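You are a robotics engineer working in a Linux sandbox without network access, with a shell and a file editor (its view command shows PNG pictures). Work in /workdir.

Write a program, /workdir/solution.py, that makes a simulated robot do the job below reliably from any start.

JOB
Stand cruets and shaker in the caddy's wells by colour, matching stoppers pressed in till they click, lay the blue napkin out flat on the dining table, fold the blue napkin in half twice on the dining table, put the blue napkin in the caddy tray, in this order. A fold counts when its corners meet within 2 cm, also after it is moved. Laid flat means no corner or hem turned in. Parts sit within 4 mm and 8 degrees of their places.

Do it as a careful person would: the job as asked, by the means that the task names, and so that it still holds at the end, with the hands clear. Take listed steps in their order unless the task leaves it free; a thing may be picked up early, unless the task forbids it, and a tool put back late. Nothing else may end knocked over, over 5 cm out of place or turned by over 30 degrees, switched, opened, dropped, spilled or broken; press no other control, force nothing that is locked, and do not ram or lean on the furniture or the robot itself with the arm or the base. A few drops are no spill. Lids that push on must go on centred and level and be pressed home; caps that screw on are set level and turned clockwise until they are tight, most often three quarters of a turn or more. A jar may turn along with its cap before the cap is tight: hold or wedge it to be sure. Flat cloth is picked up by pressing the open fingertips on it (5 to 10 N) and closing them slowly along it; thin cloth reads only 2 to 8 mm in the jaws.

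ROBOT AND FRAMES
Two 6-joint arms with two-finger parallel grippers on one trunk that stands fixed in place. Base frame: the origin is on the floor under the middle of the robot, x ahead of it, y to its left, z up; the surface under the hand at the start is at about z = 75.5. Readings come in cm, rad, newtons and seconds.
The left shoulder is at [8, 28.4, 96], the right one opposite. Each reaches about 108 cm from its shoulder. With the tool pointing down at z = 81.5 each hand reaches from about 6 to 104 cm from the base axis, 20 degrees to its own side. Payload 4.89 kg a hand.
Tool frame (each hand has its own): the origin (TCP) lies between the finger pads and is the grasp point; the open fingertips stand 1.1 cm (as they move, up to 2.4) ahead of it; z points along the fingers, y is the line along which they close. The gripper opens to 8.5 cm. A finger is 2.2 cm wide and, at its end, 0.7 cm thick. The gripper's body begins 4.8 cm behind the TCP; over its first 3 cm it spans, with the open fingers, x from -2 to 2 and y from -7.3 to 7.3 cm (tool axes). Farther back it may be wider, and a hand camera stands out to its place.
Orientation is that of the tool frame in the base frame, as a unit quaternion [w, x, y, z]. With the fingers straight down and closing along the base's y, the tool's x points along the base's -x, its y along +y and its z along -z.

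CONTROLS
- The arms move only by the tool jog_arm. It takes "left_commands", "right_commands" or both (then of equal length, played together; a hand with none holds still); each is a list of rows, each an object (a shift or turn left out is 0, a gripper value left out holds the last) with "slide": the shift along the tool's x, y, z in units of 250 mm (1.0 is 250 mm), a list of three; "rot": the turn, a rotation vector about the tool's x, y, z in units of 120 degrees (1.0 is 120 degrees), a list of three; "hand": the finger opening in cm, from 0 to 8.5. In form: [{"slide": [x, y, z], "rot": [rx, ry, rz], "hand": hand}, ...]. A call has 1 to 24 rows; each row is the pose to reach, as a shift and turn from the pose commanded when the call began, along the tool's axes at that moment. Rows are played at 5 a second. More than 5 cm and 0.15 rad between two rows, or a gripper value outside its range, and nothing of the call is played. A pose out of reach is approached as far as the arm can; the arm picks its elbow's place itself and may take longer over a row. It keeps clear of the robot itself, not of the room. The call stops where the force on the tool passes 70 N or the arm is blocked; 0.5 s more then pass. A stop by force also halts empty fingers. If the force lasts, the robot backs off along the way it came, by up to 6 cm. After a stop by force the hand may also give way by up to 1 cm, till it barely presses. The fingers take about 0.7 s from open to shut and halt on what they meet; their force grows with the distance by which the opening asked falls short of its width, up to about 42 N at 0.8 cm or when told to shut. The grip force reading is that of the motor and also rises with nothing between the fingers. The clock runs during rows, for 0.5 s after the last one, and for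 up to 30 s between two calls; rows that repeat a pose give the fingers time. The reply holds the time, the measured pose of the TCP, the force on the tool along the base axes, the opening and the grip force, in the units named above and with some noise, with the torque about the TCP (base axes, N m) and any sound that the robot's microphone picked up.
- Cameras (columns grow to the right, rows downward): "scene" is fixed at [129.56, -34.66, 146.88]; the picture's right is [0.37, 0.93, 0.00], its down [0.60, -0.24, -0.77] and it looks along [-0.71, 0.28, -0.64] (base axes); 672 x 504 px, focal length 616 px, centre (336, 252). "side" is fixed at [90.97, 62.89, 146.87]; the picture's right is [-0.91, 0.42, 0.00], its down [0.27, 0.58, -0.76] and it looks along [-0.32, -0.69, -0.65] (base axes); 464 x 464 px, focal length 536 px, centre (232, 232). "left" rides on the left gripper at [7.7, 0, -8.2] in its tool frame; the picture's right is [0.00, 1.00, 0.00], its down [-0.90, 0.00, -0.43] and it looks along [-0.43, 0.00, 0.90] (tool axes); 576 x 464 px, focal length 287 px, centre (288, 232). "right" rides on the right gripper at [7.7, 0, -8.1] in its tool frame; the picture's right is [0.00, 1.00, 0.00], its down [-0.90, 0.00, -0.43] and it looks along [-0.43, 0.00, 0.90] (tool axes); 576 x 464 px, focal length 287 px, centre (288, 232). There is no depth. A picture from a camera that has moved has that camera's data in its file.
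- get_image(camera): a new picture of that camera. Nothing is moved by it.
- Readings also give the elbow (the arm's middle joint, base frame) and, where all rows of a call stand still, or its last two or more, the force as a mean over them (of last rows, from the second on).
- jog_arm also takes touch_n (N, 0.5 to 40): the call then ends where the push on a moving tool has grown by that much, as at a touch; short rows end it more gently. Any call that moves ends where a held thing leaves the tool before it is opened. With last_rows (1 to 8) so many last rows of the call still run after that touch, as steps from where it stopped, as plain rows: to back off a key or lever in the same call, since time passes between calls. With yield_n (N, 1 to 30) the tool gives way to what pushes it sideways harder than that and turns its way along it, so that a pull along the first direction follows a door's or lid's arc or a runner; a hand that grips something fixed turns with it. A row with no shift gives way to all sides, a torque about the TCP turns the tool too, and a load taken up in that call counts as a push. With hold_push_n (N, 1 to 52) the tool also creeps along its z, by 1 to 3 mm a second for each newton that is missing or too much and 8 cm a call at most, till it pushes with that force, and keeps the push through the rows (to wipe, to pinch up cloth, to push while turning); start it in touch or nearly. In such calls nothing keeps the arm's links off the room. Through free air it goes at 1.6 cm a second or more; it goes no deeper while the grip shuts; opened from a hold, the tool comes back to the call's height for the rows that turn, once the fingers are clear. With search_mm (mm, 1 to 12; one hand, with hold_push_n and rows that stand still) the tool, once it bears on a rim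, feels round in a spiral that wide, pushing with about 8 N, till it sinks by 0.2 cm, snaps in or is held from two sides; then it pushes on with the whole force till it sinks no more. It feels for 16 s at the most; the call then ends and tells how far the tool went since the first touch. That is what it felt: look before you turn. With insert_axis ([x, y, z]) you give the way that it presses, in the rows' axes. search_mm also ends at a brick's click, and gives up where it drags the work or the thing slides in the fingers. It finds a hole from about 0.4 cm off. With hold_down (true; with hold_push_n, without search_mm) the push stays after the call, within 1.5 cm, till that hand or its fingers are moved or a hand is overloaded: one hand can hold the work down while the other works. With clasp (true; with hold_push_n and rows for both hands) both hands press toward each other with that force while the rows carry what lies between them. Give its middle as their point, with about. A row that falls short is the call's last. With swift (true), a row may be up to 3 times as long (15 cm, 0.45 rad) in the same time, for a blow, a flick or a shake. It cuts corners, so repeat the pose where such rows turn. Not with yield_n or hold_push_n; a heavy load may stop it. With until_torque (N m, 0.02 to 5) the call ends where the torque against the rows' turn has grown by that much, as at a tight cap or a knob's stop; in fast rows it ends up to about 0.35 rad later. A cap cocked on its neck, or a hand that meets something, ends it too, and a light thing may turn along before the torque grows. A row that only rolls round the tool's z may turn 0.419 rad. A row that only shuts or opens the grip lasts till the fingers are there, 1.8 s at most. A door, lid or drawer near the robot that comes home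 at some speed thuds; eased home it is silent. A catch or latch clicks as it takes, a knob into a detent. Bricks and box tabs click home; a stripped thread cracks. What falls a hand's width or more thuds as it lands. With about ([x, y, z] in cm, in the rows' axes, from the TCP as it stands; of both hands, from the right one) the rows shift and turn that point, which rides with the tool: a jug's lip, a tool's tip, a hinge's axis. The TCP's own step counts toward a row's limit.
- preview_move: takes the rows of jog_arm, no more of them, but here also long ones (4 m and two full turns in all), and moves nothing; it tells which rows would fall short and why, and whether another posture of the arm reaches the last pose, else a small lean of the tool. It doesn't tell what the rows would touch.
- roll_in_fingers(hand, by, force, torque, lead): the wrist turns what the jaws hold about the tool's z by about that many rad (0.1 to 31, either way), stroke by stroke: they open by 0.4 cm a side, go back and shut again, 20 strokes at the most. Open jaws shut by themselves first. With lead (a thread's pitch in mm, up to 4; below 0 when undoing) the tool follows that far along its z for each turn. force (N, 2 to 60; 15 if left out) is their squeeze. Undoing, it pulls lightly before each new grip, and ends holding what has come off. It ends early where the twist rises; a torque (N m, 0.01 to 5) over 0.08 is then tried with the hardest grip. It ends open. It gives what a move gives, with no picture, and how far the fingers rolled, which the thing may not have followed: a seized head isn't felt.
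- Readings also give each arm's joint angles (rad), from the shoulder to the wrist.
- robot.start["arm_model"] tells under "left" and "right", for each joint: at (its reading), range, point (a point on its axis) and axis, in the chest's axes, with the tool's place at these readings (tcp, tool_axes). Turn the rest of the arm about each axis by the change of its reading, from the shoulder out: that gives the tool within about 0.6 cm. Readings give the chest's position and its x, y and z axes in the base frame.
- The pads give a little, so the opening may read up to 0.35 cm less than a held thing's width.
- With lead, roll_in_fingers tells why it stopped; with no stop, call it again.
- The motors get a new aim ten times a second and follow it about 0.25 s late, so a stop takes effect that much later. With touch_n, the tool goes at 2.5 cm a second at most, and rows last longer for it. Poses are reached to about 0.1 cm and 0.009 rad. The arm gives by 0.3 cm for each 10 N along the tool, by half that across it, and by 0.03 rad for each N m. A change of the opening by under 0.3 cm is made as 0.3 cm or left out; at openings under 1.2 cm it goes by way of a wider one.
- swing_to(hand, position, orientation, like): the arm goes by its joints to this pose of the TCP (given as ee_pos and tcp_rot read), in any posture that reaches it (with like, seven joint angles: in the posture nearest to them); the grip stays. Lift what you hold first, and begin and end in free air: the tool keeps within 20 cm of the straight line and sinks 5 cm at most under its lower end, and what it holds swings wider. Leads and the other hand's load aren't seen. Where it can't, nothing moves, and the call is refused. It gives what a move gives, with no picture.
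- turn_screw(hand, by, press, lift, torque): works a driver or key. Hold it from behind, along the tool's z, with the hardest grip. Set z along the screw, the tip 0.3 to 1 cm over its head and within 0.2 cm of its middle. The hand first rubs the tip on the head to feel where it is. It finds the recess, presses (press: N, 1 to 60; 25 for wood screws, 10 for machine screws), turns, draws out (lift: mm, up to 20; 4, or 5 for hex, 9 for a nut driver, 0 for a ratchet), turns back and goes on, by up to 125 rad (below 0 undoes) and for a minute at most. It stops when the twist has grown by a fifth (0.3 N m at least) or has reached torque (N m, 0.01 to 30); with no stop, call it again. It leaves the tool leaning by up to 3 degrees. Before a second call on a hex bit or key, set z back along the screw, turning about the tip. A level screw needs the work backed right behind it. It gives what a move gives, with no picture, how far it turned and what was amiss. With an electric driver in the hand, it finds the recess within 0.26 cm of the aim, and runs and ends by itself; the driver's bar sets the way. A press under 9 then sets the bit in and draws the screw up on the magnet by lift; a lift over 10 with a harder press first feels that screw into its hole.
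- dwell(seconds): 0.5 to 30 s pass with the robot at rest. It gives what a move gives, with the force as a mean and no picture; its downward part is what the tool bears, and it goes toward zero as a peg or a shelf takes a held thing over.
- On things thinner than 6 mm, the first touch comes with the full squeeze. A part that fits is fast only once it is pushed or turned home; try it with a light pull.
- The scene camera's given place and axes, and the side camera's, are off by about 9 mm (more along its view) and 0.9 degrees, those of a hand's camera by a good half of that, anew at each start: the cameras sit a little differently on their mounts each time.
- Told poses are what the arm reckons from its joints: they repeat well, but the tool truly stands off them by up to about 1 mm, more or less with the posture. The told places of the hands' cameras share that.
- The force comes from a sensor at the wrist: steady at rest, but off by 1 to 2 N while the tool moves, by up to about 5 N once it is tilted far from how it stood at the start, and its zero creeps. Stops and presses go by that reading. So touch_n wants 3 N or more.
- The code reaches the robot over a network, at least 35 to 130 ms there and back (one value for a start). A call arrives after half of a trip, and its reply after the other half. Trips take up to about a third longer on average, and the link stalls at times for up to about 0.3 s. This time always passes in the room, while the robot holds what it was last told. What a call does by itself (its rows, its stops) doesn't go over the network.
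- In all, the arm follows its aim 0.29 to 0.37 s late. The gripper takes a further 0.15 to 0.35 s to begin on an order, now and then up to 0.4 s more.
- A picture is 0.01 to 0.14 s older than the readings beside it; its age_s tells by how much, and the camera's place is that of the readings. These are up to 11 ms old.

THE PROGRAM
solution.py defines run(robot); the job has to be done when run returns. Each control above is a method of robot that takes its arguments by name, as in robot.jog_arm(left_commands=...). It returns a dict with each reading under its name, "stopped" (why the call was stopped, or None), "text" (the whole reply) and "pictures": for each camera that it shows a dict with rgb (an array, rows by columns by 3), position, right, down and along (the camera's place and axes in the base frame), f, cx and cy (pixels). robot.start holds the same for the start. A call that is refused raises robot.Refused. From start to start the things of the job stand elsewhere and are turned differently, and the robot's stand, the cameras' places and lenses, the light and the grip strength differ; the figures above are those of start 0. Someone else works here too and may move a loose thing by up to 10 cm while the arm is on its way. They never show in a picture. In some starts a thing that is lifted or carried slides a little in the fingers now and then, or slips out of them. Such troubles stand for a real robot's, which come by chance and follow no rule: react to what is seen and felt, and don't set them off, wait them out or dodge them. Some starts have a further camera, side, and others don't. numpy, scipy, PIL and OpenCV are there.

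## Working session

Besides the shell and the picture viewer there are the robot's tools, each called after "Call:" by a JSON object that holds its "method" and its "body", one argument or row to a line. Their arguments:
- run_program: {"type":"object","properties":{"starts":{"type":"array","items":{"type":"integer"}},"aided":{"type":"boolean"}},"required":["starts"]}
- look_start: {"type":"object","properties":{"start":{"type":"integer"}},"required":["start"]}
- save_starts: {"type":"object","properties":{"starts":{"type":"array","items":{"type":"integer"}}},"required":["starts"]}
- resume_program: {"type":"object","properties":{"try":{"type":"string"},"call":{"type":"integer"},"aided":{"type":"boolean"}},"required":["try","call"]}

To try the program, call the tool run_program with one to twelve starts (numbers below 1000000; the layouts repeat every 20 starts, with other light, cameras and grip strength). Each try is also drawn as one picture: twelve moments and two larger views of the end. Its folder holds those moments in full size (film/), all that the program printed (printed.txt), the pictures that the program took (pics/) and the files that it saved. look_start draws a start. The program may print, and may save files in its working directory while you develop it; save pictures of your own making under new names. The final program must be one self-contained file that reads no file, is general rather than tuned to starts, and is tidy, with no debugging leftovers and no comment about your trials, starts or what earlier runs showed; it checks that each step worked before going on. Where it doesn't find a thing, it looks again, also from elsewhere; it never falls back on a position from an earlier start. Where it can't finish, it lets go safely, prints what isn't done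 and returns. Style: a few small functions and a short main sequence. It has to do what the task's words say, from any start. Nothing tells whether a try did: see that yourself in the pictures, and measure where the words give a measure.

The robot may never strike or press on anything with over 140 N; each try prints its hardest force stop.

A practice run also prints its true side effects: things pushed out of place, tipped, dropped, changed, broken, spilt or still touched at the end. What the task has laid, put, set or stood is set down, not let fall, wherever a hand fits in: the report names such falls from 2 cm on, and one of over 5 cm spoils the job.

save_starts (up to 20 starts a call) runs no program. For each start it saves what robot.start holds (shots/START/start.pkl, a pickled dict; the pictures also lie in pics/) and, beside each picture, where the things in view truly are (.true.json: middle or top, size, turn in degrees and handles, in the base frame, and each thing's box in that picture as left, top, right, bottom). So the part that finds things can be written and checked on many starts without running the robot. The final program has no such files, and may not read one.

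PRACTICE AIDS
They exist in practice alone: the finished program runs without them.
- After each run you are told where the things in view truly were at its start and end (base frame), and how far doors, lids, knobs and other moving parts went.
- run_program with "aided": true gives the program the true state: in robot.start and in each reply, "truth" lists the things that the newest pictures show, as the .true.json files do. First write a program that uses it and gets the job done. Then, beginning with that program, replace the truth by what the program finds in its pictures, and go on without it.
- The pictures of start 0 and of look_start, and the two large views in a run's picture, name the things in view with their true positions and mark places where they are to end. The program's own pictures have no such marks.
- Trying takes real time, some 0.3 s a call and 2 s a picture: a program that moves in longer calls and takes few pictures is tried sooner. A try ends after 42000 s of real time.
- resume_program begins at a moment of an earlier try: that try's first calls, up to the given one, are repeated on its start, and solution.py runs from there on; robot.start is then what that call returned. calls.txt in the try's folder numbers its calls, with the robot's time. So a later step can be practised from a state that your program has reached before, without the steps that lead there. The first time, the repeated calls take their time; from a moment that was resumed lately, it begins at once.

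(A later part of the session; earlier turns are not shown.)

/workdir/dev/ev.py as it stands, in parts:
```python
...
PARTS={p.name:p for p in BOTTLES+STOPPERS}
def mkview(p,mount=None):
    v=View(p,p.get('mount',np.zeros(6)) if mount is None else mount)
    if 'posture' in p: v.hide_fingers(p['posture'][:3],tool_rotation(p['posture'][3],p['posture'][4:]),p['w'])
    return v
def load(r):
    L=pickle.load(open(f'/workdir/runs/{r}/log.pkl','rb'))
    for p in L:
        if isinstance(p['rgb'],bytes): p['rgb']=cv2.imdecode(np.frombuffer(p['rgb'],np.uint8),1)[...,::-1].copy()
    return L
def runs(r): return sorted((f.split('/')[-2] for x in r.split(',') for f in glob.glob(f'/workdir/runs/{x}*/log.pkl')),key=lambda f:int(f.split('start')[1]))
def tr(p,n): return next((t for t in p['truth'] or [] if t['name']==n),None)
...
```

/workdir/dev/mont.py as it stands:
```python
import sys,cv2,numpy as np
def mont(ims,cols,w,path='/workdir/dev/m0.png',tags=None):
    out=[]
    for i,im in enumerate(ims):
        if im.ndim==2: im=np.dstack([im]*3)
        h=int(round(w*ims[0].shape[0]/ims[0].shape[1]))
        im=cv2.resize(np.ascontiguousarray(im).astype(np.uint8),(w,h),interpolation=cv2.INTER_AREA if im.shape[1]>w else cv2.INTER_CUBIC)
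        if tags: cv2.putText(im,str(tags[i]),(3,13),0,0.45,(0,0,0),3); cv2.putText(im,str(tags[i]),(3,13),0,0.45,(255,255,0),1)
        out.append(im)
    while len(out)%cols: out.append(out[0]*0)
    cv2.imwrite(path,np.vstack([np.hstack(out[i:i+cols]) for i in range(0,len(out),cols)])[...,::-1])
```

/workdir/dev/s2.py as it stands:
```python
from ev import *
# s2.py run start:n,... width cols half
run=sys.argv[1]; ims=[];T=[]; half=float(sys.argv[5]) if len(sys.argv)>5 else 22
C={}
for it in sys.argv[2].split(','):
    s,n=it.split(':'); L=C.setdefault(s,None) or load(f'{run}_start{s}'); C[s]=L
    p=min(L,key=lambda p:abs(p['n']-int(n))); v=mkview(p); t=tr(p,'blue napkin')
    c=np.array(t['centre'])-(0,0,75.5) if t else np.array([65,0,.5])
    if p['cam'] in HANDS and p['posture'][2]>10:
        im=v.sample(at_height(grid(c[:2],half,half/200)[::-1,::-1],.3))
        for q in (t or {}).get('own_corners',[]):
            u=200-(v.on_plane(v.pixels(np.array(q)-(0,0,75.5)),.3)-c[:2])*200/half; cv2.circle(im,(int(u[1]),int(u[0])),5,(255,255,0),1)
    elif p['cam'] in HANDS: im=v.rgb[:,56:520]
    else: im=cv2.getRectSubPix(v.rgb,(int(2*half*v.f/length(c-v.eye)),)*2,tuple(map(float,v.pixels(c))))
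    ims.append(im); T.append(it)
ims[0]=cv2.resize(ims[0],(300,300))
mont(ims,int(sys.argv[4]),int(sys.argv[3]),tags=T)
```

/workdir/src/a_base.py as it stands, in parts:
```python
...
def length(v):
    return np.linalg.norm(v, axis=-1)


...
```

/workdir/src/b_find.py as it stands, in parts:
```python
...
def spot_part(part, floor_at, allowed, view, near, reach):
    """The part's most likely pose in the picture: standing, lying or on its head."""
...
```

View /workdir/dev/m0.png

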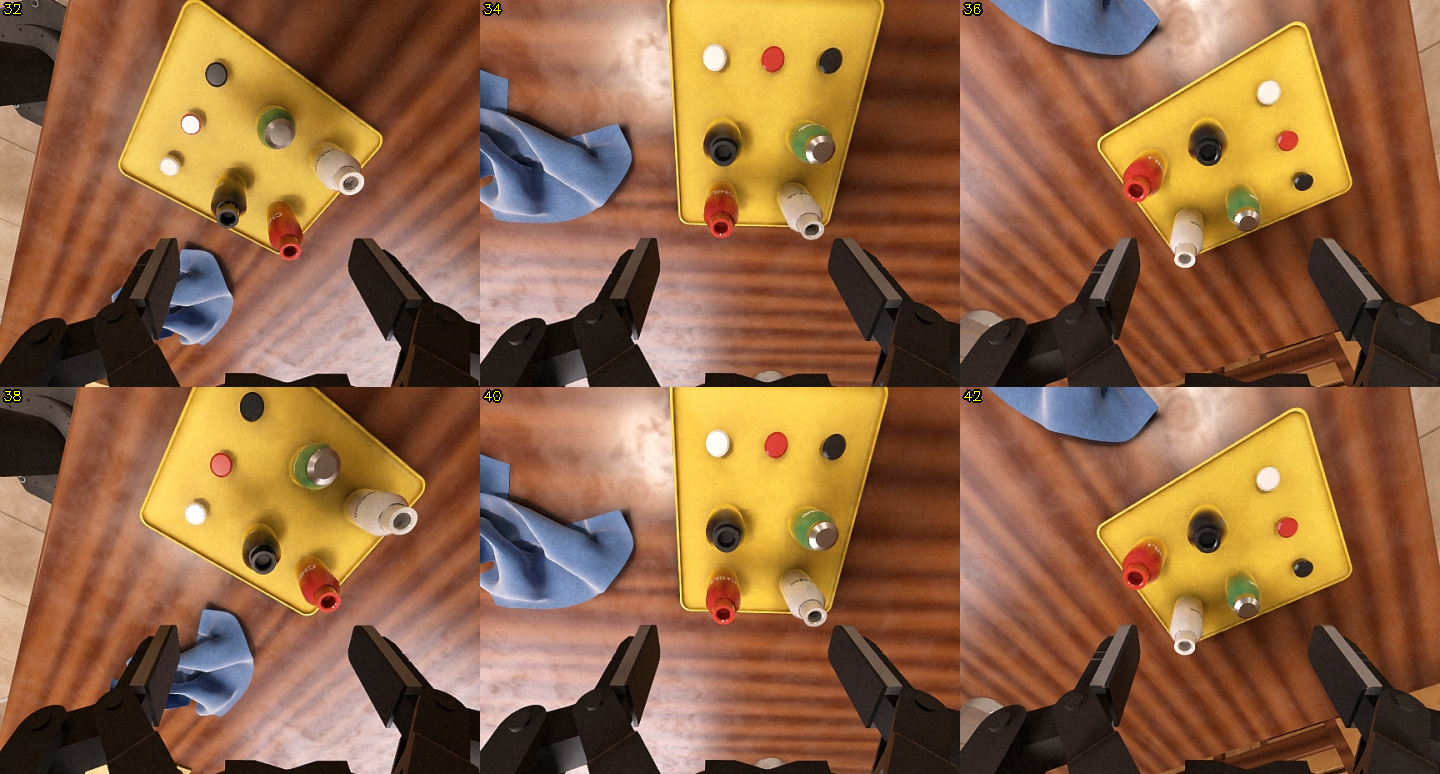

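```bash
cd /workdir/dev; python - <<'E'
from ev import *
L=load('066_start137')
S=[p for p in L if p['tag'].startswith('loc')][:6]
for p in S:
    s=spot_part(PARTS['soy cruet'],lambda xy:0.55,lambda v,xy:True,mkview(p),np.array([66,23.]),13)
    print(p['n'],s)
E
python s2.py 066 134:23,134:25,134:450,134:480,134:500,134:532,134:552,134:676 350 4; grep -n "napkin" ../runs/066_start134/printed.txt | head; ls ../runs/066_start134 ../runs/066_start134/film
```

```text
32 Sighting(score=np.float32(0.24812256), xy=array([66.82284433, 23.45524974]), tilt=0, heading=0)
34 Sighting(score=np.float32(0.30613062), xy=array([65.7503786 , 23.83092491]), tilt=0, heading=0)
36 Sighting(score=np.float32(0.30509207), xy=array([64.71789423, 23.08253952]), tilt=0, heading=0)
38 Sighting(score=np.float32(0.29967707), xy=array([66.82470675, 23.24522835]), tilt=0, heading=0)
40 Sighting(score=np.float32(0.29967692), xy=array([65.74612179, 23.81687539]), tilt=0, heading=0)
42 Sighting(score=np.float32(0.30686656), xy=array([64.73747786, 23.07514317]), tilt=0, heading=0)
../runs/066_start134:
calls.txt
film
film.png
log.pkl
notes.txt
pics
printed.txt
solution.py

../runs/066_start134/film:
00_0s.png
01_44s.png
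02_102s.png
03_179s.png
04_279s.png
05_436s.png
06_609s.png
07_800s.png
08_995s.png
09_1184s.png
10_1421s.png
11_1724s.png
```

View /workdir/dev/m0.png

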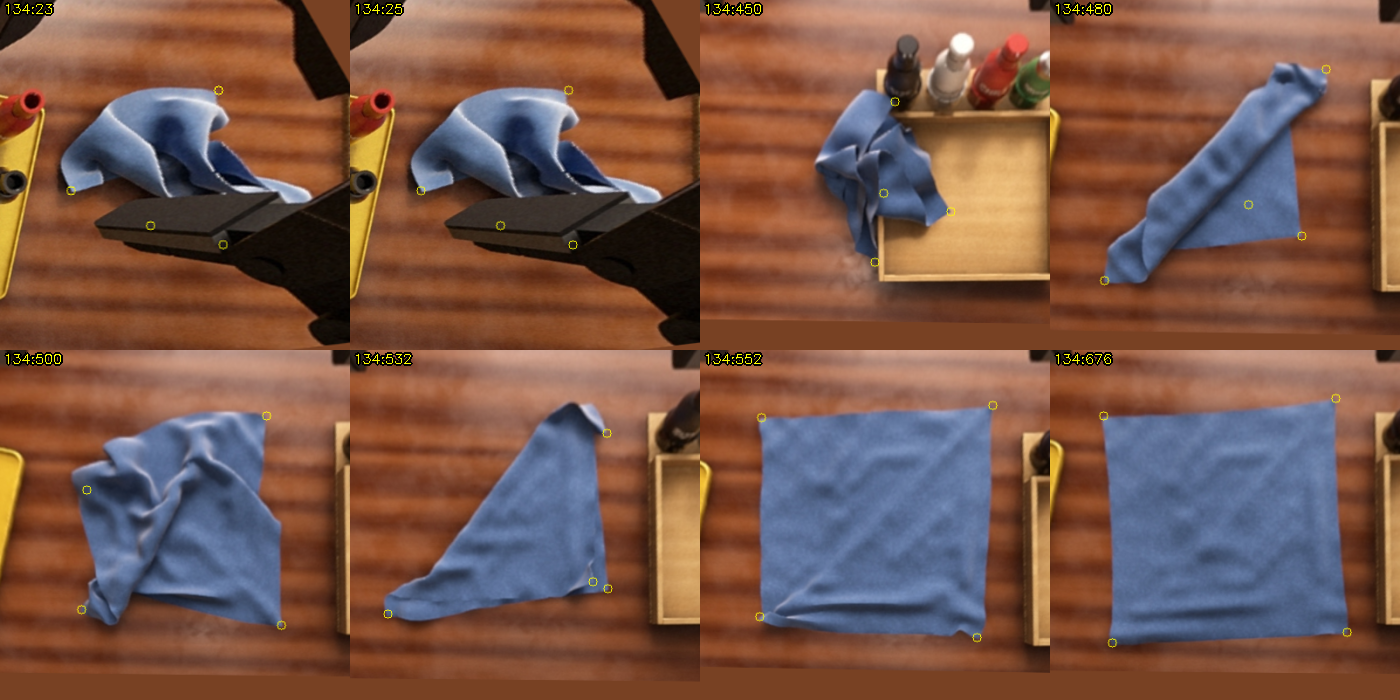

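```bash
cd /workdir/dev; python - <<'E'
from ev import *
L=load('066_start134')
last=None
for p in L:
    t=tr(p,'blue napkin')
    if t and p['n']<460:
        c=np.array(t['centre'])
        if last is None or length(c-last)>0.3: print(p['n'],p['t'],p['cam'],p['tag'],c,t['top_z'],np.round(p.get('posture',[0])[:4],1))
        last=c
E
sed -n '1,3p' ../runs/066_start134/calls.txt
```

```text
3 4.8 scene survey [66.5 -2.9 77.4] 81.7 [0]
120 245.7 right loc soy cruet [66.1 -9.6 76.5] 78.9 [ 64.2 -21.   11.5 -59.8]
246 531.5 right loc white stopper [66.  -9.8 76.4] 79.0 [ 64.4 -20.9  11.5 -59.9]
280 612.2 right loc red stopper [ 65.6 -13.5  76.4] 79.1 [ 64.3 -20.8  11.6 -59.8]
291 636.6 right loc red stopper [ 65.1 -14.1  76.7] 80.8 [ 64.6 -21.5  11.5 -60.4]
298 656.4 right adv red stopper [ 72.7 -34.3  82.3] 90.6 [ 76.3 -38.1  13.9 -90. ]
300 659.1 right adv red stopper [ 74.3 -35.9  85.8] 95.5 [ 76.3 -38.1  18.9 -90. ]
307 674.2 right loc red stopper [ 66.2 -24.4  78.1] 82.3 [ 64.5 -20.9  11.5 -60. ]
429 961.6 right loc black stopper [ 66.1 -24.6  77.7] 82.4 [ 64.4 -20.9  11.5 -60. ]
1 2.1 s jog_arm
2 4.8 s jog_arm
3 4.8 s get_image
```

```bash
cd /workdir/dev; python - <<'E'
from ev import *
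L=load('066_start134')
for p in L:
    t=tr(p,'blue napkin')
    if 60<p['n']<135: print(p['n'],p['t'],p['cam'],p['tag'],t and t['centre'],t and t['top_z'],np.round(p.get('posture',[0])[:4],1))
S=[min(L,key=lambda p:abs(p['n']-n)) for n in (90,108,120,280,291,300)]
mont([p['rgb'] for p in S],3,480,tags=[p['n'] for p in S])
E
```

```text
61 120.0 right survey [66.5, -2.9, 77.4] 81.7 [ 75.5 -24.6  23.5   0.2]
63 122.1 left survey [66.5, -2.9, 77.4] 81.7 [61.1 17.2 15.5  0. ]
64 122.1 right survey [66.5, -2.9, 77.4] 81.7 [ 72.6 -44.5  15.4   0.1]
66 125.7 left survey [66.5, -2.9, 77.4] 81.7 [64.8 27.6 15.5 89.8]
67 125.7 right survey [66.5, -2.9, 77.4] 81.7 [ 76.  -34.   15.5  89.8]
70 136.3 right survey [66.5, -2.9, 77.4] 81.7 [ 63.  -36.3  19.5 -60.1]
72 141.9 right survey [66.5, -2.9, 77.4] 81.7 [ 63.3 -35.8  19.5   0.1]
73 141.9 right survey [66.5, -2.9, 77.4] 81.7 [ 63.3 -35.8  19.5   0.1]
76 150.0 left loc chili cruet [66.5, -2.9, 77.4] 81.7 [ 73.3  17.7  11.4 -60.1]
78 153.3 left loc chili cruet [66.5, -2.9, 77.4] 81.7 [74.4 20.2 11.5  0.1]
90 181.7 right loc chili cruet [66.5, -2.9, 77.4] 81.7 [ 64.3 -21.   11.5 -59.9]
92 184.9 right loc chili cruet [66.5, -2.9, 77.4] 81.7 [ 65.4 -19.   11.5  -0.3]
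97 199.1 right adv chili cruet [66.5, -2.9, 77.4] 81.7 [ 76.1 -38.5   8.9 -89.8]
98 199.1 right adv chili cruet [66.5, -2.9, 77.4] 81.7 [ 76.1 -38.5   8.9 -89.8]
106 215.7 left loc soy cruet [66.5, -2.9, 77.4] 81.7 [ 66.1  19.3  11.5 -60. ]
108 219.3 left loc soy cruet [66.5, -2.9, 77.4] 81.7 [67.1 21.9 11.5  0.1]
120 245.7 right loc soy cruet [66.1, -9.6, 76.5] 78.9 [ 64.2 -21.   11.5 -59.8]
122 249.0 right loc soy cruet [66.1, -9.6, 76.5] 78.9 [ 65.1 -18.9  11.6  -0.3]
131 267.1 right loc soy cruet [66.1, -9.6, 76.4] 78.9 [ 67.2 -25.7  11.5 -60.2]
133 270.7 right loc soy cruet [66.1, -9.6, 76.4] 78.9 [ 66.6 -19.5  11.5  -0.2]
```

View /workdir/dev/m0.png

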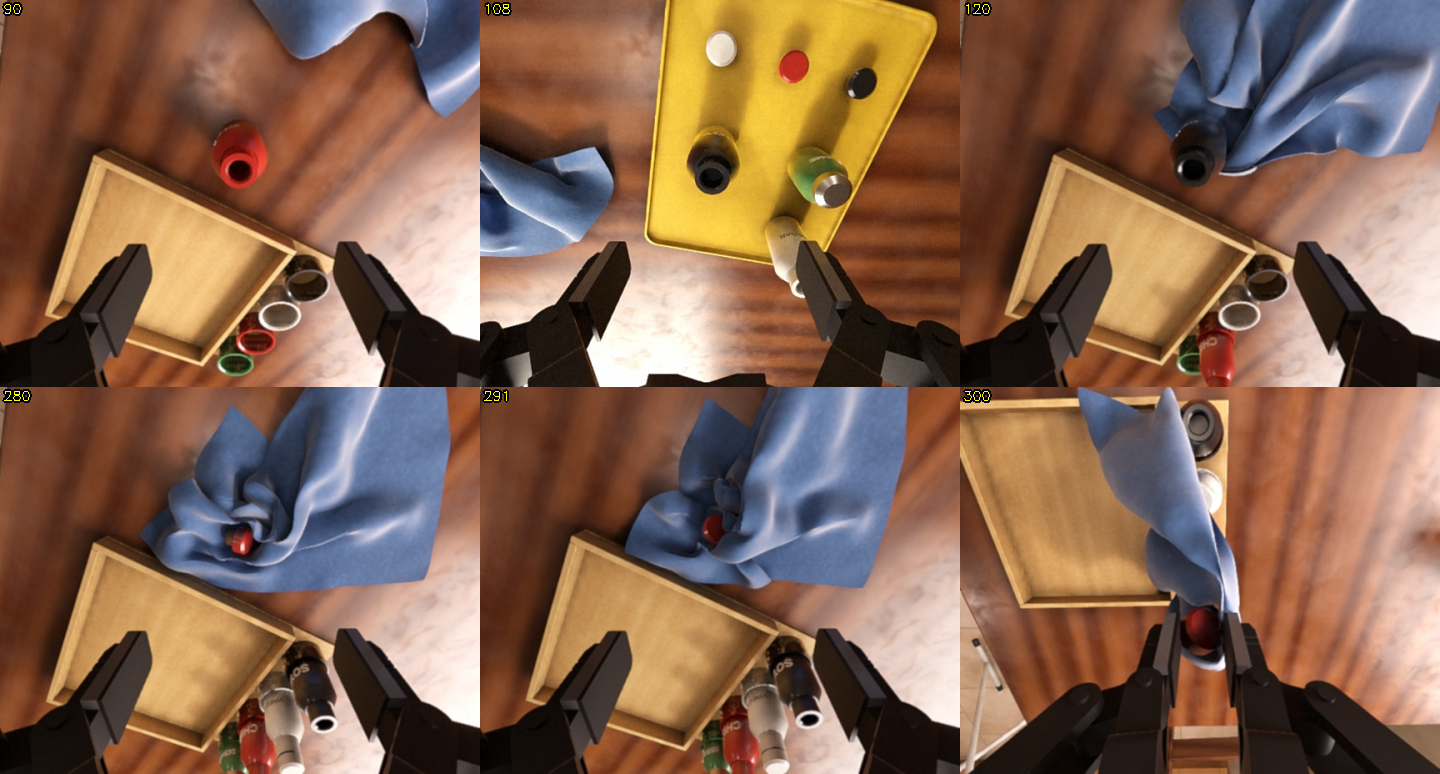

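```bash
cd /workdir/dev; awk '$1>=180 && $1<=262' ../runs/066_start133/notes.txt | cut -c1-170; sed -n '200,214p' ../runs/066_start133/calls.txt; python - <<'E'
from ev import *
L=load('066_start133')
for p in L:
    if 195<p['n']<225 or p['n']>350: print(p['n'],p['cam'],p['tag'],[(tr(p,n)['centre'],tr(p,n)['tilt'],tr(p,n)['top_z']) for n in ('white stopper','vinegar cruet','red stopper','black stopper') if tr(p,n)])
for r in runs('066'):
    L=load(r); print(r, tr(L[0],'blue napkin')['top_z'], [ (tr(L[-1],n) or {}).get('top_z') for n in ('white stopper','red stopper','black stopper')])
E
grep -h "press" ../runs/06*/notes.txt | awk '{print $2,$3}' | sort | uniq -c
```

```text
 190    in True 0.0 [0.03, -0.01] 
 196 white stopper right 0.68 [58.16, 11.46] 0 0 ([0.06, -0.04], 0)
 205    in True 0.2 [0.05, -0.0] 
 210    press 
 216 red stopper right 0.47 [58.38, 16.95] 0 0 ([-0.12, -0.05], 0)
 226    in True 0.14 [0.01, -0.04] 
 229 HEARD snap
 230    press snap
 238 black stopper left 0.54 [58.76, 22.42] 0 0 ([-0.04, -0.08], 0)
 252 black stopper right 0.49 [57.56, -27.02] 0 0 ([-0.14, -0.02], 0)
 262    in True 0.09 [0.05, 0.03] 
200 446.3 s jog_arm
201 451.2 s jog_arm
202 451.2 s get_image
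203 452.6 s get_image
204 453.5 s jog_arm
205 457.9 s jog_arm
206 459.4 s jog_arm
207 460.8 s jog_arm
208 462.3 s jog_arm
209 463.7 s jog_arm
210 464.6 s jog_arm
211 466.3 s jog_arm
212 467.3 s jog_arm
213 471.6 s jog_arm
214 471.6 s get_image
      1 press 
     32 press snapTraceback (most recent call last):
  File "<stdin>", line 4, in <module>
KeyError: 'top_z'
```

```bash
cd /workdir/dev; python - <<'E'
from ev import *
L=load('066_start133')
for p in L:
    if 195<p['n']<235 or p['n']>350: print(p['n'],p['cam'],p['tag'],[(tr(p,n)['centre'],tr(p,n)['tilt']) for n in ('white stopper','vinegar cruet','red stopper','black stopper') if tr(p,n)])
print(tr(L[-1],'white stopper'))
for r in runs('066'):
    L=load(r); print(r, tr(L[0],'blue napkin')['top_z'], [ (tr(L[-1],n) or {'centre':[0,0,0]})['centre'][2] for n in ('white stopper','red stopper','black stopper')])
E
for s in 120 121 125 128 129 132 133 134 135 136 138; do awk '/in True/{a=$1; h=$4} /HEARD snap/{printf "%d(%s) ", $1-a,h} END{print ""}' ../runs/066_start$s/notes.txt; done; ls ../runs/066_start133/pics | head -3
```

```text
196 right loc white stopper [([58.1, 11.5, 77.0], 0), ([74.9, -44.3, 80.1], 0), ([58.5, 17.0, 77.0], 0), ([58.8, 22.5, 77.0], 0)]
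202 right adv white stopper [([74.9, -44.3, 89.4], 0), ([74.9, -44.3, 80.1], 0), ([58.5, 17.0, 77.0], 0), ([58.8, 22.5, 77.0], 0)]
203 right adv white stopper [([74.9, -44.3, 89.3], 0), ([74.9, -44.3, 80.1], 0), ([58.5, 17.0, 77.0], 0), ([58.8, 22.5, 77.0], 0)]
214 right loc red stopper [([75.0, -44.3, 84.4], 0), ([75.0, -44.3, 80.1], 0), ([58.5, 17.0, 77.0], 0), ([58.8, 22.5, 77.0], 0)]
216 right loc red stopper [([75.0, -44.3, 84.4], 0), ([75.0, -44.3, 80.1], 0), ([58.5, 17.0, 77.0], 0), ([58.8, 22.5, 77.0], 0)]
223 right adv red stopper [([75.0, -44.3, 84.4], 0), ([75.0, -44.3, 80.1], 0), ([74.9, -49.3, 89.5], 0), ([58.8, 22.5, 77.0], 0)]
224 right adv red stopper [([75.0, -44.3, 84.4], 0), ([75.0, -44.3, 80.1], 0), ([74.9, -49.3, 89.5], 0), ([58.8, 22.5, 77.0], 0)]
351 right quarter [([75.0, -44.3, 84.4], 0), ([75.0, -44.3, 80.1], 0), ([75.0, -49.5, 84.3], 0), ([75.1, -39.0, 84.3], 0)]
353 right quarter [([75.0, -44.3, 84.4], 0), ([75.0, -44.3, 80.1], 0), ([75.0, -49.5, 84.3], 0), ([75.1, -39.0, 84.3], 0)]
{'name': 'white stopper', 'centre': [75.0, -44.3, 84.4], 'size': [2.2, 2.1, 2.0], 'yaw': -114.0, 'tilt': 0, 'foot_top_z': [83.4, 85.4]}
066_start120 81.7 [84.3, 84.3, 84.3]
066_start121 81.7 [84.3, 84.3, 84.3]
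066_start125 81.7 [84.3, 84.3, 84.3]
066_start128 81.7 [84.3, 84.3, 84.3]
066_start129 81.7 [84.3, 84.3, 84.3]
066_start132 81.7 [84.3, 84.3, 84.3]
066_start133 81.7 [84.4, 84.3, 84.3]
066_start134 81.7 [84.3, 84.3, 84.3]
066_start135 81.7 [84.3, 84.3, 84.3]
066_start136 81.7 [84.3, 84.3, 84.3]
066_start137 81.7 [77.0, 77.0, 77.0]
066_start138 81.7 [84.3, 84.3, 84.3]
3(0.11) 2(0.37) 1(0.18) 
2(0.08) 2(0.15) 1(0.12) 
3(0.15) 3(0.21) 1(0.1) 
2(0.09) 2(0.1) 3(0.09) 
2(0.11) 1(0.2) 3(0.1) 
1(0.15) 2(0.1) 3(0.14) 
3(0.14) 1(0.09) 
2(0.11) 2(0.15) 1(0.19) 
1(0.16) 1(0.17) 2(0.12) 
2(0.16) 2(0.21) 3(0.11) 
2(0.12) 2(0.13) 3(0.15) 
000_left.json
000_left.png
000_right.json
```

```bash
cd /workdir/dev; cat t13.py; ls ../runs | cut -c1-3 | uniq -c | awk '$1>3' | tail; for r in 043 044 045 046 047 048 049; do python t13.py $r x 2>/dev/null | cut -c1-200; done
```

```text
from ev import *
ims=[];T=[]
for r in runs(sys.argv[1]):
    L=load(r); out=[]; first=None
    for k,p in enumerate(L):
        t=tr(p,'blue napkin')
        if p['tag']=='quarter' and t and (k+1==len(L) or L[k+1]['tag']!='quarter'):
            K=np.array(t['own_corners'])-(0,0,75.5); 
            if K[:,0].max()-K[:,0].min()>5: continue
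            out.append('%.1f/%.1f '%(length(K[:,None]-K).max(),length(K[:,None,:2]-K[:,:2]).max())+' '.join('(%.1f %.1f %.1f)'%(*(q[:2]-K[0,:2]),q[2]) for q in K)); 
            if first is None: first=p; out[-1]+=' x%.1f'%wrapped(K[0,0]-42.43,5)
            if len(out)==2: break
    print(r[4:],' || '.join(out))
    if first and r.split('start')[1] in sys.argv[2].split(','):
        v=mkview(first); K=np.array(tr(first,'blue napkin')['own_corners'])-(0,0,75.5); c=K[:,:2].mean(0)+(6,6); im=v.sample(at_height(grid(c,11,.055)[::-1,::-1],.3))
        for j,q in enumerate(K):
            u=200-(v.on_plane(v.pixels(q),.3)-c)/.055; cv2.circle(im,(int(u[1]),int(u[0])),4,[(255,255,0),(255,0,0),(0,255,0),(255,255,255)][j],1)
        ims.append(im); T.append(r)
if ims: mont(ims,4,330,tags=T)
      9 038
      8 039
      8 040
     12 041
     10 042
     12 043
      5 048
     12 049
     12 060
     12 066
start2 0.6/0.5 (0.0 0.0 0.1) (0.0 0.5 0.3) (-0.3 0.4 0.5) (0.1 0.5 0.0) x-0.3 || 0.9/0.5 (0.0 0.0 0.7) (0.4 -0.3 0.9) (0.5 0.0 1.4) (0.2 -0.1 0.7)
start5 1.3/1.3 (0.0 0.0 0.1) (-0.5 1.2 0.2) (-0.1 0.7 0.9) (0.0 0.2 0.0) x-0.4 || 1.5/1.3 (0.0 0.0 0.8) (1.3 -0.1 0.9) (1.2 -0.3 1.7) (0.2 0.0 0.7)
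start7 1.4/0.6 (0.0 0.0 -0.1) (-0.1 0.4 0.1) (0.4 0.1 1.1) (0.1 0.3 -0.3) x-0.7 || 1.4/0.8 (0.0 0.0 0.8) (0.5 -0.2 0.9) (0.5 -0.6 1.9) (0.1 -0.1 0.7)
start9 
start10 1.0/0.9 (0.0 0.0 -0.2) (-0.2 0.9 0.0) (0.2 0.5 0.6) (0.0 0.4 -0.4) x-0.7 || 0.9/0.9 (0.0 0.0 0.8) (0.9 0.0 0.8) (0.8 -0.3 0.9) (0.1 -0.1 0.7)
start11 1.5/0.5 (0.0 0.0 0.0) (-0.1 0.4 0.1) (0.2 0.0 1.3) (0.0 0.5 -0.1) x-0.5 || 1.5/0.5 (0.0 0.0 0.7) (0.5 -0.1 0.9) (0.3 -0.4 2.1) (0.2 0.0 0.7)
start13 
start15 
start16 
start17 1.0/0.6 (0.0 0.0 0.4) (-0.1 0.1 0.5) (0.0 -0.1 0.5) (0.0 0.5 -0.3) x-0.5 || 0.9/0.5 (0.0 0.0 1.1) (0.2 -0.2 1.2) (0.4 -0.3 1.5) (0.4 0.1 0.7)
start18 1.2/0.6 (0.0 0.0 -0.3) (0.2 0.6 0.4) (0.4 0.4 0.8) (0.0 0.5 -0.3) x-0.6 || 1.1/0.9 (0.0 0.0 0.7) (0.6 -0.5 0.9) (0.7 -0.6 1.3) (0.3 -0.1 0.7)
start19 1.3/0.7 (0.0 0.0 0.0) (0.5 0.5 0.2) (0.2 0.4 1.0) (0.1 0.0 -0.2) x-0.7 || 1.5/1.0 (0.0 0.0 0.7) (0.5 -0.6 0.8) (0.6 -0.8 1.8) (-0.2 -0.2 0.7)
start13 
start13 
start13 
start2 
start1 
start4 
start6 
start8 
start12 
start20 1.7/0.5 (0.0 0.0 -0.1) (0.1 0.3 0.0) (0.3 0.4 1.4) (0.2 0.2 -0.3) x-0.7
start22 2.1/1.0 (0.0 0.0 -0.2) (-0.2 0.6 -0.1) (0.6 0.8 1.7) (0.0 0.5 -0.2) x-0.6
start23 2.1/0.9 (0.0 0.0 0.0) (0.1 0.3 0.1) (0.7 0.1 1.8) (0.0 0.6 -0.1) x-0.5 || 1.9/1.0 (0.0 0.0 0.7) (0.3 -0.3 0.9) (0.2 -1.0 2.3) (0.4 0.0 0.7)
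start24 1.4/0.6 (0.0 0.0 0.0) (0.2 0.5 0.1) (0.3 0.5 1.2) (0.1 0.1 -0.1) x-0.5 || 1.4/1.0 (0.0 0.0 0.7) (0.3 -0.7 0.8) (0.6 -0.7 1.7) (-0.2 -0.1 0.7)
start29 1.1/1.1 (0.0 0.0 -0.1) (-0.2 1.1 0.0) (-0.2 0.8 0.4) (0.0 0.6 -0.2) x-0.6 || 1.3/1.3 (0.0 0.0 0.8) (1.2 -0.4 0.9) (1.2 0.0 1.3) (0.3 -0.1 0.7)
start30 0.9/0.6 (0.0 0.0 -0.1) (0.3 0.5 0.5) (0.0 0.3 0.7) (0.0 0.3 -0.2) x-0.7 || 1.0/0.7 (0.0 0.0 0.8) (0.5 -0.4 0.9) (0.6 -0.3 1.6) (0.1 -0.1 0.7)
start33 1.1/0.6 (0.0 0.0 -0.1) (0.5 0.3 0.3) (0.5 0.1 0.6) (0.0 0.5 -0.3) x-0.7
start34 1.3/0.6 (0.0 0.0 0.0) (0.5 0.3 0.4) (0.0 0.5 1.2) (0.2 0.4 -0.1) x-0.6 || 1.6/1.0 (0.0 0.0 0.9) (0.3 -0.7 1.1) (0.8 -0.6 2.1) (0.1 -0.1 0.7)
start35 0.9/0.8 (0.0 0.0 0.0) (0.7 0.4 0.2) (0.4 0.3 0.8) (0.1 0.2 0.0) x-0.6
start36 
start37 
start39 1.3/0.5 (0.0 0.0 -0.1) (0.1 0.5 0.4) (0.2 0.4 1.1) (0.1 0.3 -0.1) x-0.7 || 1.3/0.9 (0.0 0.0 0.8) (0.5 -0.4 0.9) (0.7 -0.5 1.7) (0.0 -0.2 0.7)
```

```bash
cd /workdir/dev; for s in 133 129 135 120 121 136 138 128; do echo == $s; grep -E "pre R|post R|true MAX|scoop" ../runs/066_start$s/notes.txt | cut -c1-150; done; python - <<'E'
from ev import *
for r in runs('066'):
    L=load(r)
    for p in L:
        if p['tag']=='scoop': print(r,p['n'],p['cam'],np.round(p['posture'],1))
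E
```

```text
== 133
 317    pre R [-0.74, -25.9, -0.1, -0.64, -25.5, -0.2] L [-0.64, 3.8, 0.1, -0.74, 4.0, -0.1]
 321    scoop 0.2 [2.3, 0.5, 1.1]
 321    post R [-0.64, -25.6, 1.9, -0.14, -25.3, 1.2] L [-0.74, 3.8, 0.1, -0.74, 3.9, -0.2]
 334    true MAX 2.4 [[-0.6, -1.2], [0.2, 1.0], [0.2, 1.1], [0.2, -1.0]] x -0.54 top 77.5
 339    scoop 0.36 [1.2, -1.1, 5.7]
 353    true MAX 2.1 [[0.8, -0.2], [-0.8, -0.2], [-0.9, -0.2], [1.0, 0.6]] x 11.71 top 78.6
== 129
 363    pre R [-0.61, -25.3, -0.1, -0.51, -25.0, -0.1] L [-0.81, 4.4, 0.1, -0.71, 4.5, 0.2]
 367    scoop 0.2 [2.2, 0.1, -1.7]
 367    post R [-0.71, -25.1, 1.6, -0.31, -24.9, 1.0] L [-0.81, 4.4, 0.2, -0.81, 4.4, 0.1]
 378    true MAX 1.0 [[-0.2, -0.5], [0.0, 0.5], [0.0, 0.3], [0.1, -0.3]] x -0.66 top 77.0
 382    scoop 0.36 [1.2, 3.0, 4.3]
 394    true MAX 1.1 [[0.4, -0.2], [-0.5, 0.0], [-0.5, 0.0], [0.5, 0.2]] x 11.44 top 77.7
== 135
 377    pre R [-0.42, -26.0, -0.2, -0.62, -25.9, 0.1] L [-0.72, 3.5, -0.7, -0.72, 3.9, 0.1]
 381    scoop 0.2 [-0.2, -0.6, -2.8]
 381    post R [-0.22, -25.8, 1.2, -0.72, -25.6, 1.8] L [-0.72, 3.4, -0.7, -0.72, 3.9, 0.1]
 392    true MAX 1.5 [[-0.1, -0.4], [-0.1, 0.5], [-0.1, -0.1], [0.4, 0.0]] x -0.57 top 77.4
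 396    scoop 0.32 [1.6, 0.3, 2.4]
 408    true MAX 1.4 [[0.4, 0.0], [-0.5, -0.2], [-0.1, -0.5], [0.2, 0.6]] x 12.38 top 78.1
== 120
 486    pre R [-0.64, -15.7, 0.1, -0.44, -15.7, -0.3] L [-0.64, 14.0, 0.3, -0.74, 14.0, -0.5]
 490    scoop 0.2 [2.2, -2.3, 1.5]
 490    post R [-0.24, -15.5, 1.1, -0.64, -15.4, 1.6] L [-0.74, 13.9, -0.6, -0.74, 14.0, 0.2]
 501    true MAX 1.4 [[0.8, -0.3], [-0.4, 0.4], [-0.4, 0.1], [0.1, -0.2]] x -0.29 top 77.0
 505    scoop 0.36 [0.9, 1.8, 3.4]
 517    true MAX 1.7 [[0.1, 0.8], [-0.4, -0.6], [-0.3, -0.7], [0.5, 0.4]] x 12.23 top 77.6
== 121
 369    pre R [-0.62, -14.9, -0.2, -0.52, -14.8, -0.3] L [-0.52, 14.8, 0.2, -0.62, 14.8, -0.4]
 373    scoop 0.21 [2.5, -0.3, 1.3]
 373    post R [-0.32, -14.7, 1.3, -0.62, -14.6, 1.7] L [-0.52, 14.8, 0.2, -0.72, 14.8, -0.5]
 384    true MAX 1.0 [[0.5, 0.0], [0.1, 0.0], [-0.2, 0.0], [-0.5, -0.1]] x -0.15 top 77.2
 388    scoop 0.33 [0.5, 0.8, 2.8]
 400    true MAX 1.0 [[-0.1, 0.6], [-0.0, -0.1], [-0.0, -0.4], [0.2, -0.0]] x 12.9 top 77.5
== 136
 331    pre R [-0.74, -22.8, -0.2, -0.64, -22.5, -0.3] L [-0.84, 6.8, -0.4, -0.54, 6.9, 0.5]
 335    scoop 0.21 [0.5, -1.4, 1.4]
 335    post R [-0.74, -22.5, 1.7, -0.54, -22.4, 1.3] L [-0.84, 6.8, -0.4, -0.64, 6.9, 0.5]
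 348    true MAX 1.0 [[0.5, 0.2], [0.1, -0.0], [-0.3, -0.3], [-0.3, 0.2]] x -0.44 top 77.4
 353    scoop 0.32 [1.6, 0.7, 5.1]
 365    true MAX 1.4 [[-0.4, 0.7], [0.3, -0.3], [0.3, -0.5], [-0.1, 0.2]] x 11.88 top 77.5
== 138
 358    pre R [-0.64, -12.0, -0.2, -0.54, -11.7, -0.2] L [-0.54, 17.7, 0.5, -0.54, 17.7, -0.6]
 362    scoop 0.2 [4.4, -1.0, -0.8]
 362    post R [-0.64, -11.7, 1.6, -0.34, -11.6, 1.2] L [-0.54, 17.6, -0.6, -0.64, 17.7, 0.5]
 373    true MAX 1.2 [[0.6, 0.1], [-0.2, 0.1], [-0.2, 0.1], [-0.1, -0.2]] x -0.42 top 77.1
 377    scoop 0.36 [2.7, -0.1, 4.4]
 389    true MAX 1.4 [[0.0, 0.8], [0.0, -0.5], [-0.1, -0.6], [0.0, 0.4]] x 12.53 top 77.5
== 128
 342    pre R [-0.71, -20.5, -0.1, -0.51, -20.3, -0.1] L [-0.61, 9.0, -0.4, -0.71, 9.2, 0.0]
 346    scoop 0.21 [0.3, 0.0, 1.1]
 346    post R [-0.61, -20.3, 1.7, -0.31, -20.3, 1.2] L [-0.61, 9.0, -0.5, -0.81, 9.1, 0.0]
 357    true MAX 0.7 [[0.3, -0.2], [-0.2, 0.1], [-0.2, -0.1], [0.0, 0.1]] x -0.23 top 77.7
 361    scoop 0.32 [4.5, 1.4, 9.2]
 375    true MAX 1.3 [[0.5, 0.5], [-0.2, -0.4], [-0.2, -0.5], [-0.0, 0.5]] x 12.62 top 78.5
066_start120 490 left [ 42.9 -13.3   0.5 -90.3 -42.2   0.3]
066_start120 505 right [ 42.8  11.3   0.7 -89.7 -42.3  -0.4]
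066_start121 373 left [ 42.7 -12.4   0.6 -89.8 -42.1  -0.1]
066_start121 388 right [ 42.7  11.7   0.7 -89.5 -42.3  -0. ]
066_start125 320 left [ 42.8 -18.3   0.6 -90.1 -42.3   0. ]
066_start125 335 right [ 42.7   5.9   0.6 -89.6 -42.4  -0.1]
066_start128 346 left [ 52.7 -17.9   0.6 -89.8 -42.1  -0.1]
066_start128 361 right [ 52.7   6.3   0.7 -90.3 -42.6  -0. ]
066_start129 367 left [ 42.7 -22.9   0.6 -89.8 -41.9  -0.2]
066_start129 382 right [ 42.7   1.9   0.8 -90.3 -42.7   0.2]
066_start132 361 left [ 47.8 -10.7   0.6 -90.3 -42.6  -0.1]
066_start132 376 right [ 47.8  13.5   0.7 -90.3 -42.1  -0.4]
066_start133 321 left [ 42.9 -23.4   0.6 -89.8 -42.5   0.1]
066_start133 339 right [ 42.7   2.6   0.8 -90.2 -42.5   0.1]
066_start134 691 left [ 42.8 -15.5   0.5 -90.3 -42.2  -0.3]
066_start134 706 right [ 42.8   9.7   0.8 -90.2 -43.   -0.2]
066_start135 381 left [ 42.8 -23.5   0.6 -89.7 -42.3  -0.1]
066_start135 396 right [ 42.8   1.    0.6 -89.9 -42.4   0.1]
066_start136 335 left [ 42.7 -20.2   0.5 -90.  -42.3   0. ]
066_start136 353 right [ 42.7   4.4   0.7 -89.8 -42.4  -0.3]
066_start138 362 left [ 42.8  -9.5   0.5 -90.  -42.4   0.2]
066_start138 377 right [ 42.8  14.8   0.8 -90.3 -42.3  -0.1]
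```

```bash
cd /workdir/dev; sed -n '317,336p' ../runs/066_start133/calls.txt | tr '\n' ';'; echo; sed -n '363,379p' ../runs/066_start129/calls.txt | tr '\n' ';'; python - <<'E'
from ev import *
ims=[];T=[]
for r,a,b in (('066_start133',315,336),('066_start129',361,379)):
    L=load(r)
    for p in L:
        if a<=p['n']<=b:
            t=tr(p,'blue napkin'); print(r,p['n'],p['cam'],p['tag'],t and t['own_corners'],np.round(p['posture'],1))
            ims.append(p['rgb']); T.append(p['n'])
mont(ims,5,300,tags=T)
E
```

```text
317 732.2 s get_image;318 737.5 s jog_arm;319 740.3 s jog_arm;320 743.0 s jog_arm;321 743.0 s get_image;322 748.5 s jog_arm;323 749.9 s jog_arm;324 754.2 s jog_arm;325 755.8 s jog_arm;326 757.9 s jog_arm;327 758.7 s jog_arm;328 762.4 s jog_arm;329 764.2 s jog_arm;330 764.2 s get_image;331 767.0 s jog_arm;332 767.0 s get_image;333 769.7 s jog_arm;334 769.8 s get_image;335 775.3 s jog_arm;336 777.4 s jog_arm;
363 879.8 s get_image;364 885.2 s jog_arm;365 888.2 s jog_arm;366 890.9 s jog_arm;367 891.0 s get_image;368 896.6 s jog_arm;369 898.2 s jog_arm;370 902.6 s jog_arm;371 904.4 s jog_arm;372 906.7 s jog_arm;373 907.7 s jog_arm;374 911.3 s jog_arm;375 913.2 s jog_arm;376 913.4 s get_image;377 916.2 s jog_arm;378 916.4 s get_image;379 921.8 s jog_arm;066_start133 317 left strip [[41.7, -25.9, 75.4], [41.8, 3.8, 75.6], [41.7, 4.0, 75.4], [41.8, -25.5, 75.3]] [ 47.9 -10.9  19.4  -0.2   0.1  -0.3]
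066_start133 321 left scoop [[41.8, -25.6, 77.4], [41.7, 3.8, 75.6], [41.7, 3.9, 75.3], [42.3, -25.3, 76.7]] [ 42.9 -23.4   0.6 -89.8 -42.5   0.1]
066_start133 330 right quarter [[41.3, 3.8, 75.6], [42.1, 6.0, 75.8], [42.1, 6.1, 75.6], [42.1, 4.0, 76.0]] [ 49.8 -12.5  17.5 -59.9  -0.1   0.1]
066_start133 332 right quarter [[41.3, 3.8, 75.6], [42.1, 6.0, 75.8], [42.1, 6.1, 75.6], [42.1, 4.0, 76.0]] [50.  -3.3 17.6  0.1  0.1  0. ]
066_start133 334 right quarter [[41.3, 3.8, 75.6], [42.1, 6.0, 75.8], [42.1, 6.1, 75.6], [42.1, 4.0, 76.0]] [48.8 -1.5 17.5 60.   0.   0. ]
066_start129 363 left strip [[41.8, -25.3, 75.4], [41.7, 4.5, 75.7], [41.6, 4.4, 75.6], [41.9, -25.0, 75.4]] [ 47.9 -10.3  19.5   0.1   0.3  -0.3]
066_start129 367 left scoop [[41.7, -25.1, 77.1], [41.6, 4.4, 75.7], [41.6, 4.4, 75.6], [42.1, -24.9, 76.5]] [ 42.7 -22.9   0.6 -89.8 -41.9  -0.2]
066_start129 376 right quarter [[41.5, 4.5, 75.6], [41.8, 5.5, 75.7], [41.8, 5.3, 75.6], [41.9, 4.7, 76.2]] [ 49.9 -11.9  17.4 -59.7   0.    0. ]
066_start129 378 right quarter [[41.5, 4.5, 75.6], [41.8, 5.5, 75.7], [41.8, 5.3, 75.6], [41.9, 4.7, 76.2]] [50.1 -3.2 17.5  0.1  0.1  0.1]
```

View /workdir/dev/m0.png

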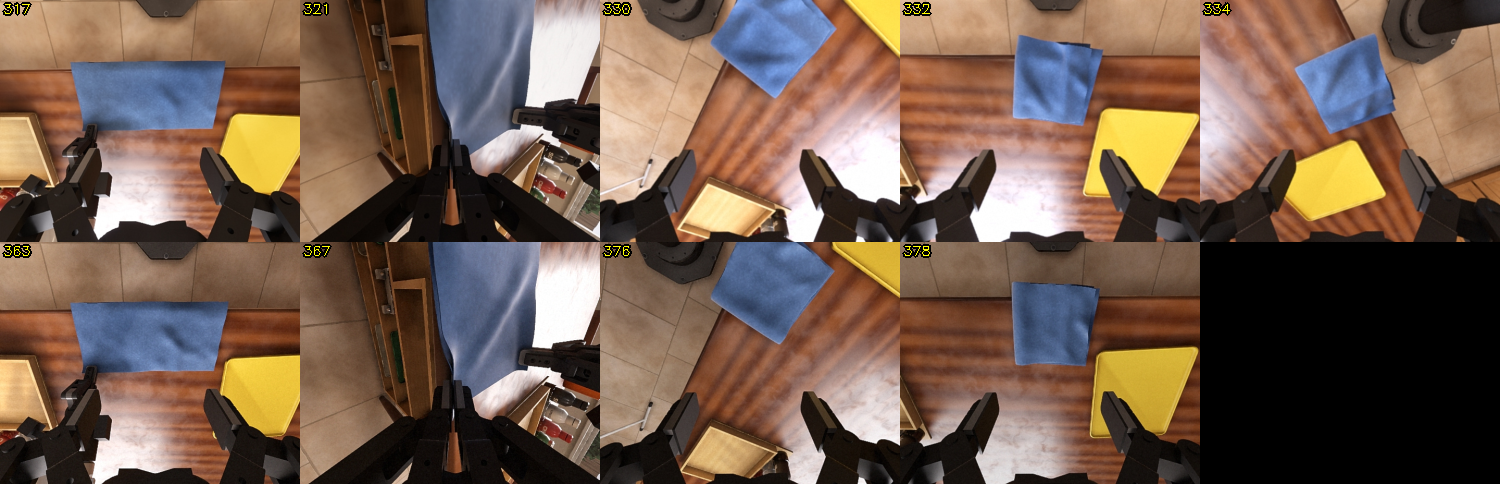

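```bash
cd /workdir/dev; cat > t19.py <<'E'
from ev import *
for r in runs(sys.argv[1]):
    L=load(r)
    ks=[k for k,p in enumerate(L) if p['tag']=='scoop']
    for k in ks:
        pre=tr(L[k-1],'blue napkin'); 
        if L[k-1]['tag']!='strip' or not pre: continue
        q=next((p for p in L[k+1:] if p['tag']=='quarter' and tr(p,'blue napkin')),None)
        if not q: continue
        A=np.array(pre['own_corners']); Bq=np.array(tr(q,'blue napkin')['own_corners'])
        low=abs(Bq[:,1]-A[:,1])<8
        if low.sum()!=2: continue
        s=np.sign((Bq[~low,1]-A[~low,1]).mean())
        print(r, 'dir %+d'%s,'y %.0f'%A[:,1].mean(),'x %.0f'%A[:,0].mean(),'lower moved',np.round((Bq[low]-A[low])[:,:2].mean(0)*(1,s),1),'upper vs old lower',np.round((Bq[~low].mean(0)-A[low].mean(0))[:2]*(1,s),1),'dt %.1f'%(q['t']-L[k]['t']))
E
python t19.py 066; python t19.py 049; python t19.py 043
```

```text
066_start120 dir +1 y -1 x 42 lower moved [0.  0.8] upper vs old lower [0.8 0.2] dt 21.8
066_start121 dir +1 y -0 x 42 lower moved [0.4 0.5] upper vs old lower [0.5 0.4] dt 22.3
066_start125 dir +1 y -6 x 42 lower moved [0.  0.7] upper vs old lower [-0.1  0.2] dt 20.9
066_start128 dir +1 y -6 x 52 lower moved [0.2 0.4] upper vs old lower [0.6 0.3] dt 21.5
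066_start129 dir +1 y -10 x 42 lower moved [0.1 0.9] upper vs old lower [0.  0.1] dt 22.3
066_start132 dir +1 y 2 x 47 lower moved [0.1 0.5] upper vs old lower [0.1 0.2] dt 21.2
066_start133 dir +1 y -11 x 42 lower moved [0.4 2.2] upper vs old lower [-0.  0.] dt 21.2
066_start134 dir +1 y -3 x 42 lower moved [-0.2  0.7] upper vs old lower [-0.6 -0.3] dt 21.5
066_start135 dir +1 y -11 x 42 lower moved [0.  0.6] upper vs old lower [0.2 0.2] dt 21.9
066_start136 dir +1 y -8 x 42 lower moved [0.2 0.5] upper vs old lower [0.4 0.9] dt 22.6
066_start138 dir +1 y 3 x 42 lower moved [-0.1  0.7] upper vs old lower [0.4 0.6] dt 21.7
049_start20 dir -1 y -1 x 42 lower moved [0.  0.1] upper vs old lower [ 0.1 -0.1] dt 20.8
049_start22 dir -1 y 0 x 52 lower moved [0.1 0.5] upper vs old lower [0.3 0. ] dt 21.4
049_start23 dir -1 y -2 x 42 lower moved [0.1 0.3] upper vs old lower [0.5 0.4] dt 22.2
049_start24 dir -1 y -0 x 42 lower moved [0.1 0.5] upper vs old lower [0.3 0.1] dt 21.3
049_start29 dir -1 y -11 x 42 lower moved [0.  0.5] upper vs old lower [-0.2 -0.1] dt 22.4
049_start30 dir -1 y -1 x 42 lower moved [0.1 0.2] upper vs old lower [ 0.2 -0.1] dt 22.1
049_start33 dir -1 y -11 x 42 lower moved [-0.1  0.3] upper vs old lower [0.4 0.3] dt 23.1
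049_start34 dir -1 y -3 x 42 lower moved [0.  0.2] upper vs old lower [ 0.1 -0. ] dt 21.8
049_start35 dir -1 y -10 x 42 lower moved [0.  0.2] upper vs old lower [ 0.5 -0. ] dt 21.4
049_start39 dir -1 y -0 x 42 lower moved [0.  0.2] upper vs old lower [ 0.1 -0.1] dt 22.0
043_start2 dir -1 y -0 x 52 lower moved [0.3 0.3] upper vs old lower [0.1 0.1] dt 21.2
043_start5 dir -1 y -7 x 42 lower moved [0.1 0.6] upper vs old lower [-0.2 -0.2] dt 22.3
043_start7 dir -1 y 0 x 47 lower moved [0.  0.1] upper vs old lower [0.1 0.1] dt 21.5
043_start10 dir -1 y -1 x 42 lower moved [0.  0.3] upper vs old lower [ 0.  -0.2] dt 21.5
043_start11 dir -1 y 0 x 42 lower moved [0.1 0.2] upper vs old lower [0.2 0.2] dt 22.3
043_start17 dir -1 y 0 x 42 lower moved [0.  0.3] upper vs old lower [-0.1  0.6] dt 21.6
043_start18 dir -1 y 2 x 42 lower moved [-0.1  0.5] upper vs old lower [0.3 0.2] dt 20.9
043_start19 dir -1 y -0 x 42 lower moved [0. 0.] upper vs old lower [ 0.3 -0.4] dt 22.3
```

```bash
cd /workdir/dev; cat x_res.py x_w.py mounts2.py ed.py; head -c 600 x_mnt.py
```

```text
def table_from_truth(bot):
    T={}
    for c in ('scene','right'): pic(c,'s'); T.update({t['name']:t for t in bot.state['truth']})
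    c,y=T['caddy tray'],T['yellow drying tray']
    table=Table(Box(np.array(c['top'][:2]),c['yaw']+90,TRAY_HALF+WALL,RIM),Box(np.array(y['centre'][:2]),y['yaw']+90,np.array([12.5,10]),1.1),Cloth(np.array(T['blue napkin']['centre'][:2]),None))
    table.edge=T['dining table']['top'][0]-42.57; TB[0]=table
    return table
def run(robot):
    bot=Bot(robot); table=table_from_truth(bot); table.napkin=Cloth(table.napkin.xy,table.napkin.xy+grid((0,0),8,8).reshape(-1,2))
    table.wells=dict(zip(('green','red','white','black'),WELLS))
    try:
        free_hand(bot,'right'); feel_seat(bot,table,BOTTLES[0]); feel_seat(bot,table,BOTTLES[2]); feel_seat(bot,table,STOPPERS[0])
    except Trouble: pass
    finally: dump()
from ev import *
M={}
for r in sys.argv[1:]:
    L=load(r); m={p['cam']:p['mount'].round(6).tolist() for p in L}; t=tr(next(p for p in L if tr(p,'yellow drying tray')),'yellow drying tray')
    M[tuple(t['centre'][:2])]=m
open('x_mnt.py','w').write(f'''def restore(robot):
    bot=Bot(robot); table=table_from_truth(bot); M={M}
    for k,v in M[min(M,key=lambda c:length(table.drying_tray.xy-c))].items(): bot.mount[k]=np.array(v)
    return bot,table
''')
print(list(M))
import re
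def sub(f,a,b,n=1):
    f='/workdir/'+f; s=open(f).read(); assert s.count(a)>=1,(f,a); open(f,'w').write(s.replace(a,b) if n==0 else s.replace(a,b,n))
def fn(f,name,new):
    """replace top-level function"""
    f='/workdir/'+f; s=open(f).read(); m=re.search(r'^def %s\(.*?(?=\n\n\n|\Z)'%name,s,re.S|re.M); assert m,name
    t=s[:m.start()]+new.strip('\n')+s[m.end():] if new else s[:m.start()]+s[m.end()+3:]
    open(f,'w').write(t.rstrip('\n')+'\n')
def restore(robot):
    bot=Bot(robot); table=table_from_truth(bot); M={(64.6, 25.8): {'right': [-0.315229, 0.094732, -0.831606, 0.001845, -0.008143, -0.001996]}, (62.5, 26.3): {'right': [-0.267626, 0.638288, 0.339721, -0.000826, -6.1e-05, -0.008598]}}
    for k,v in M[min(M,key=lambda c:length(table.drying_tray.xy-c))].items(): bot.mount[k]=np.array(v)
    return bot,table
```

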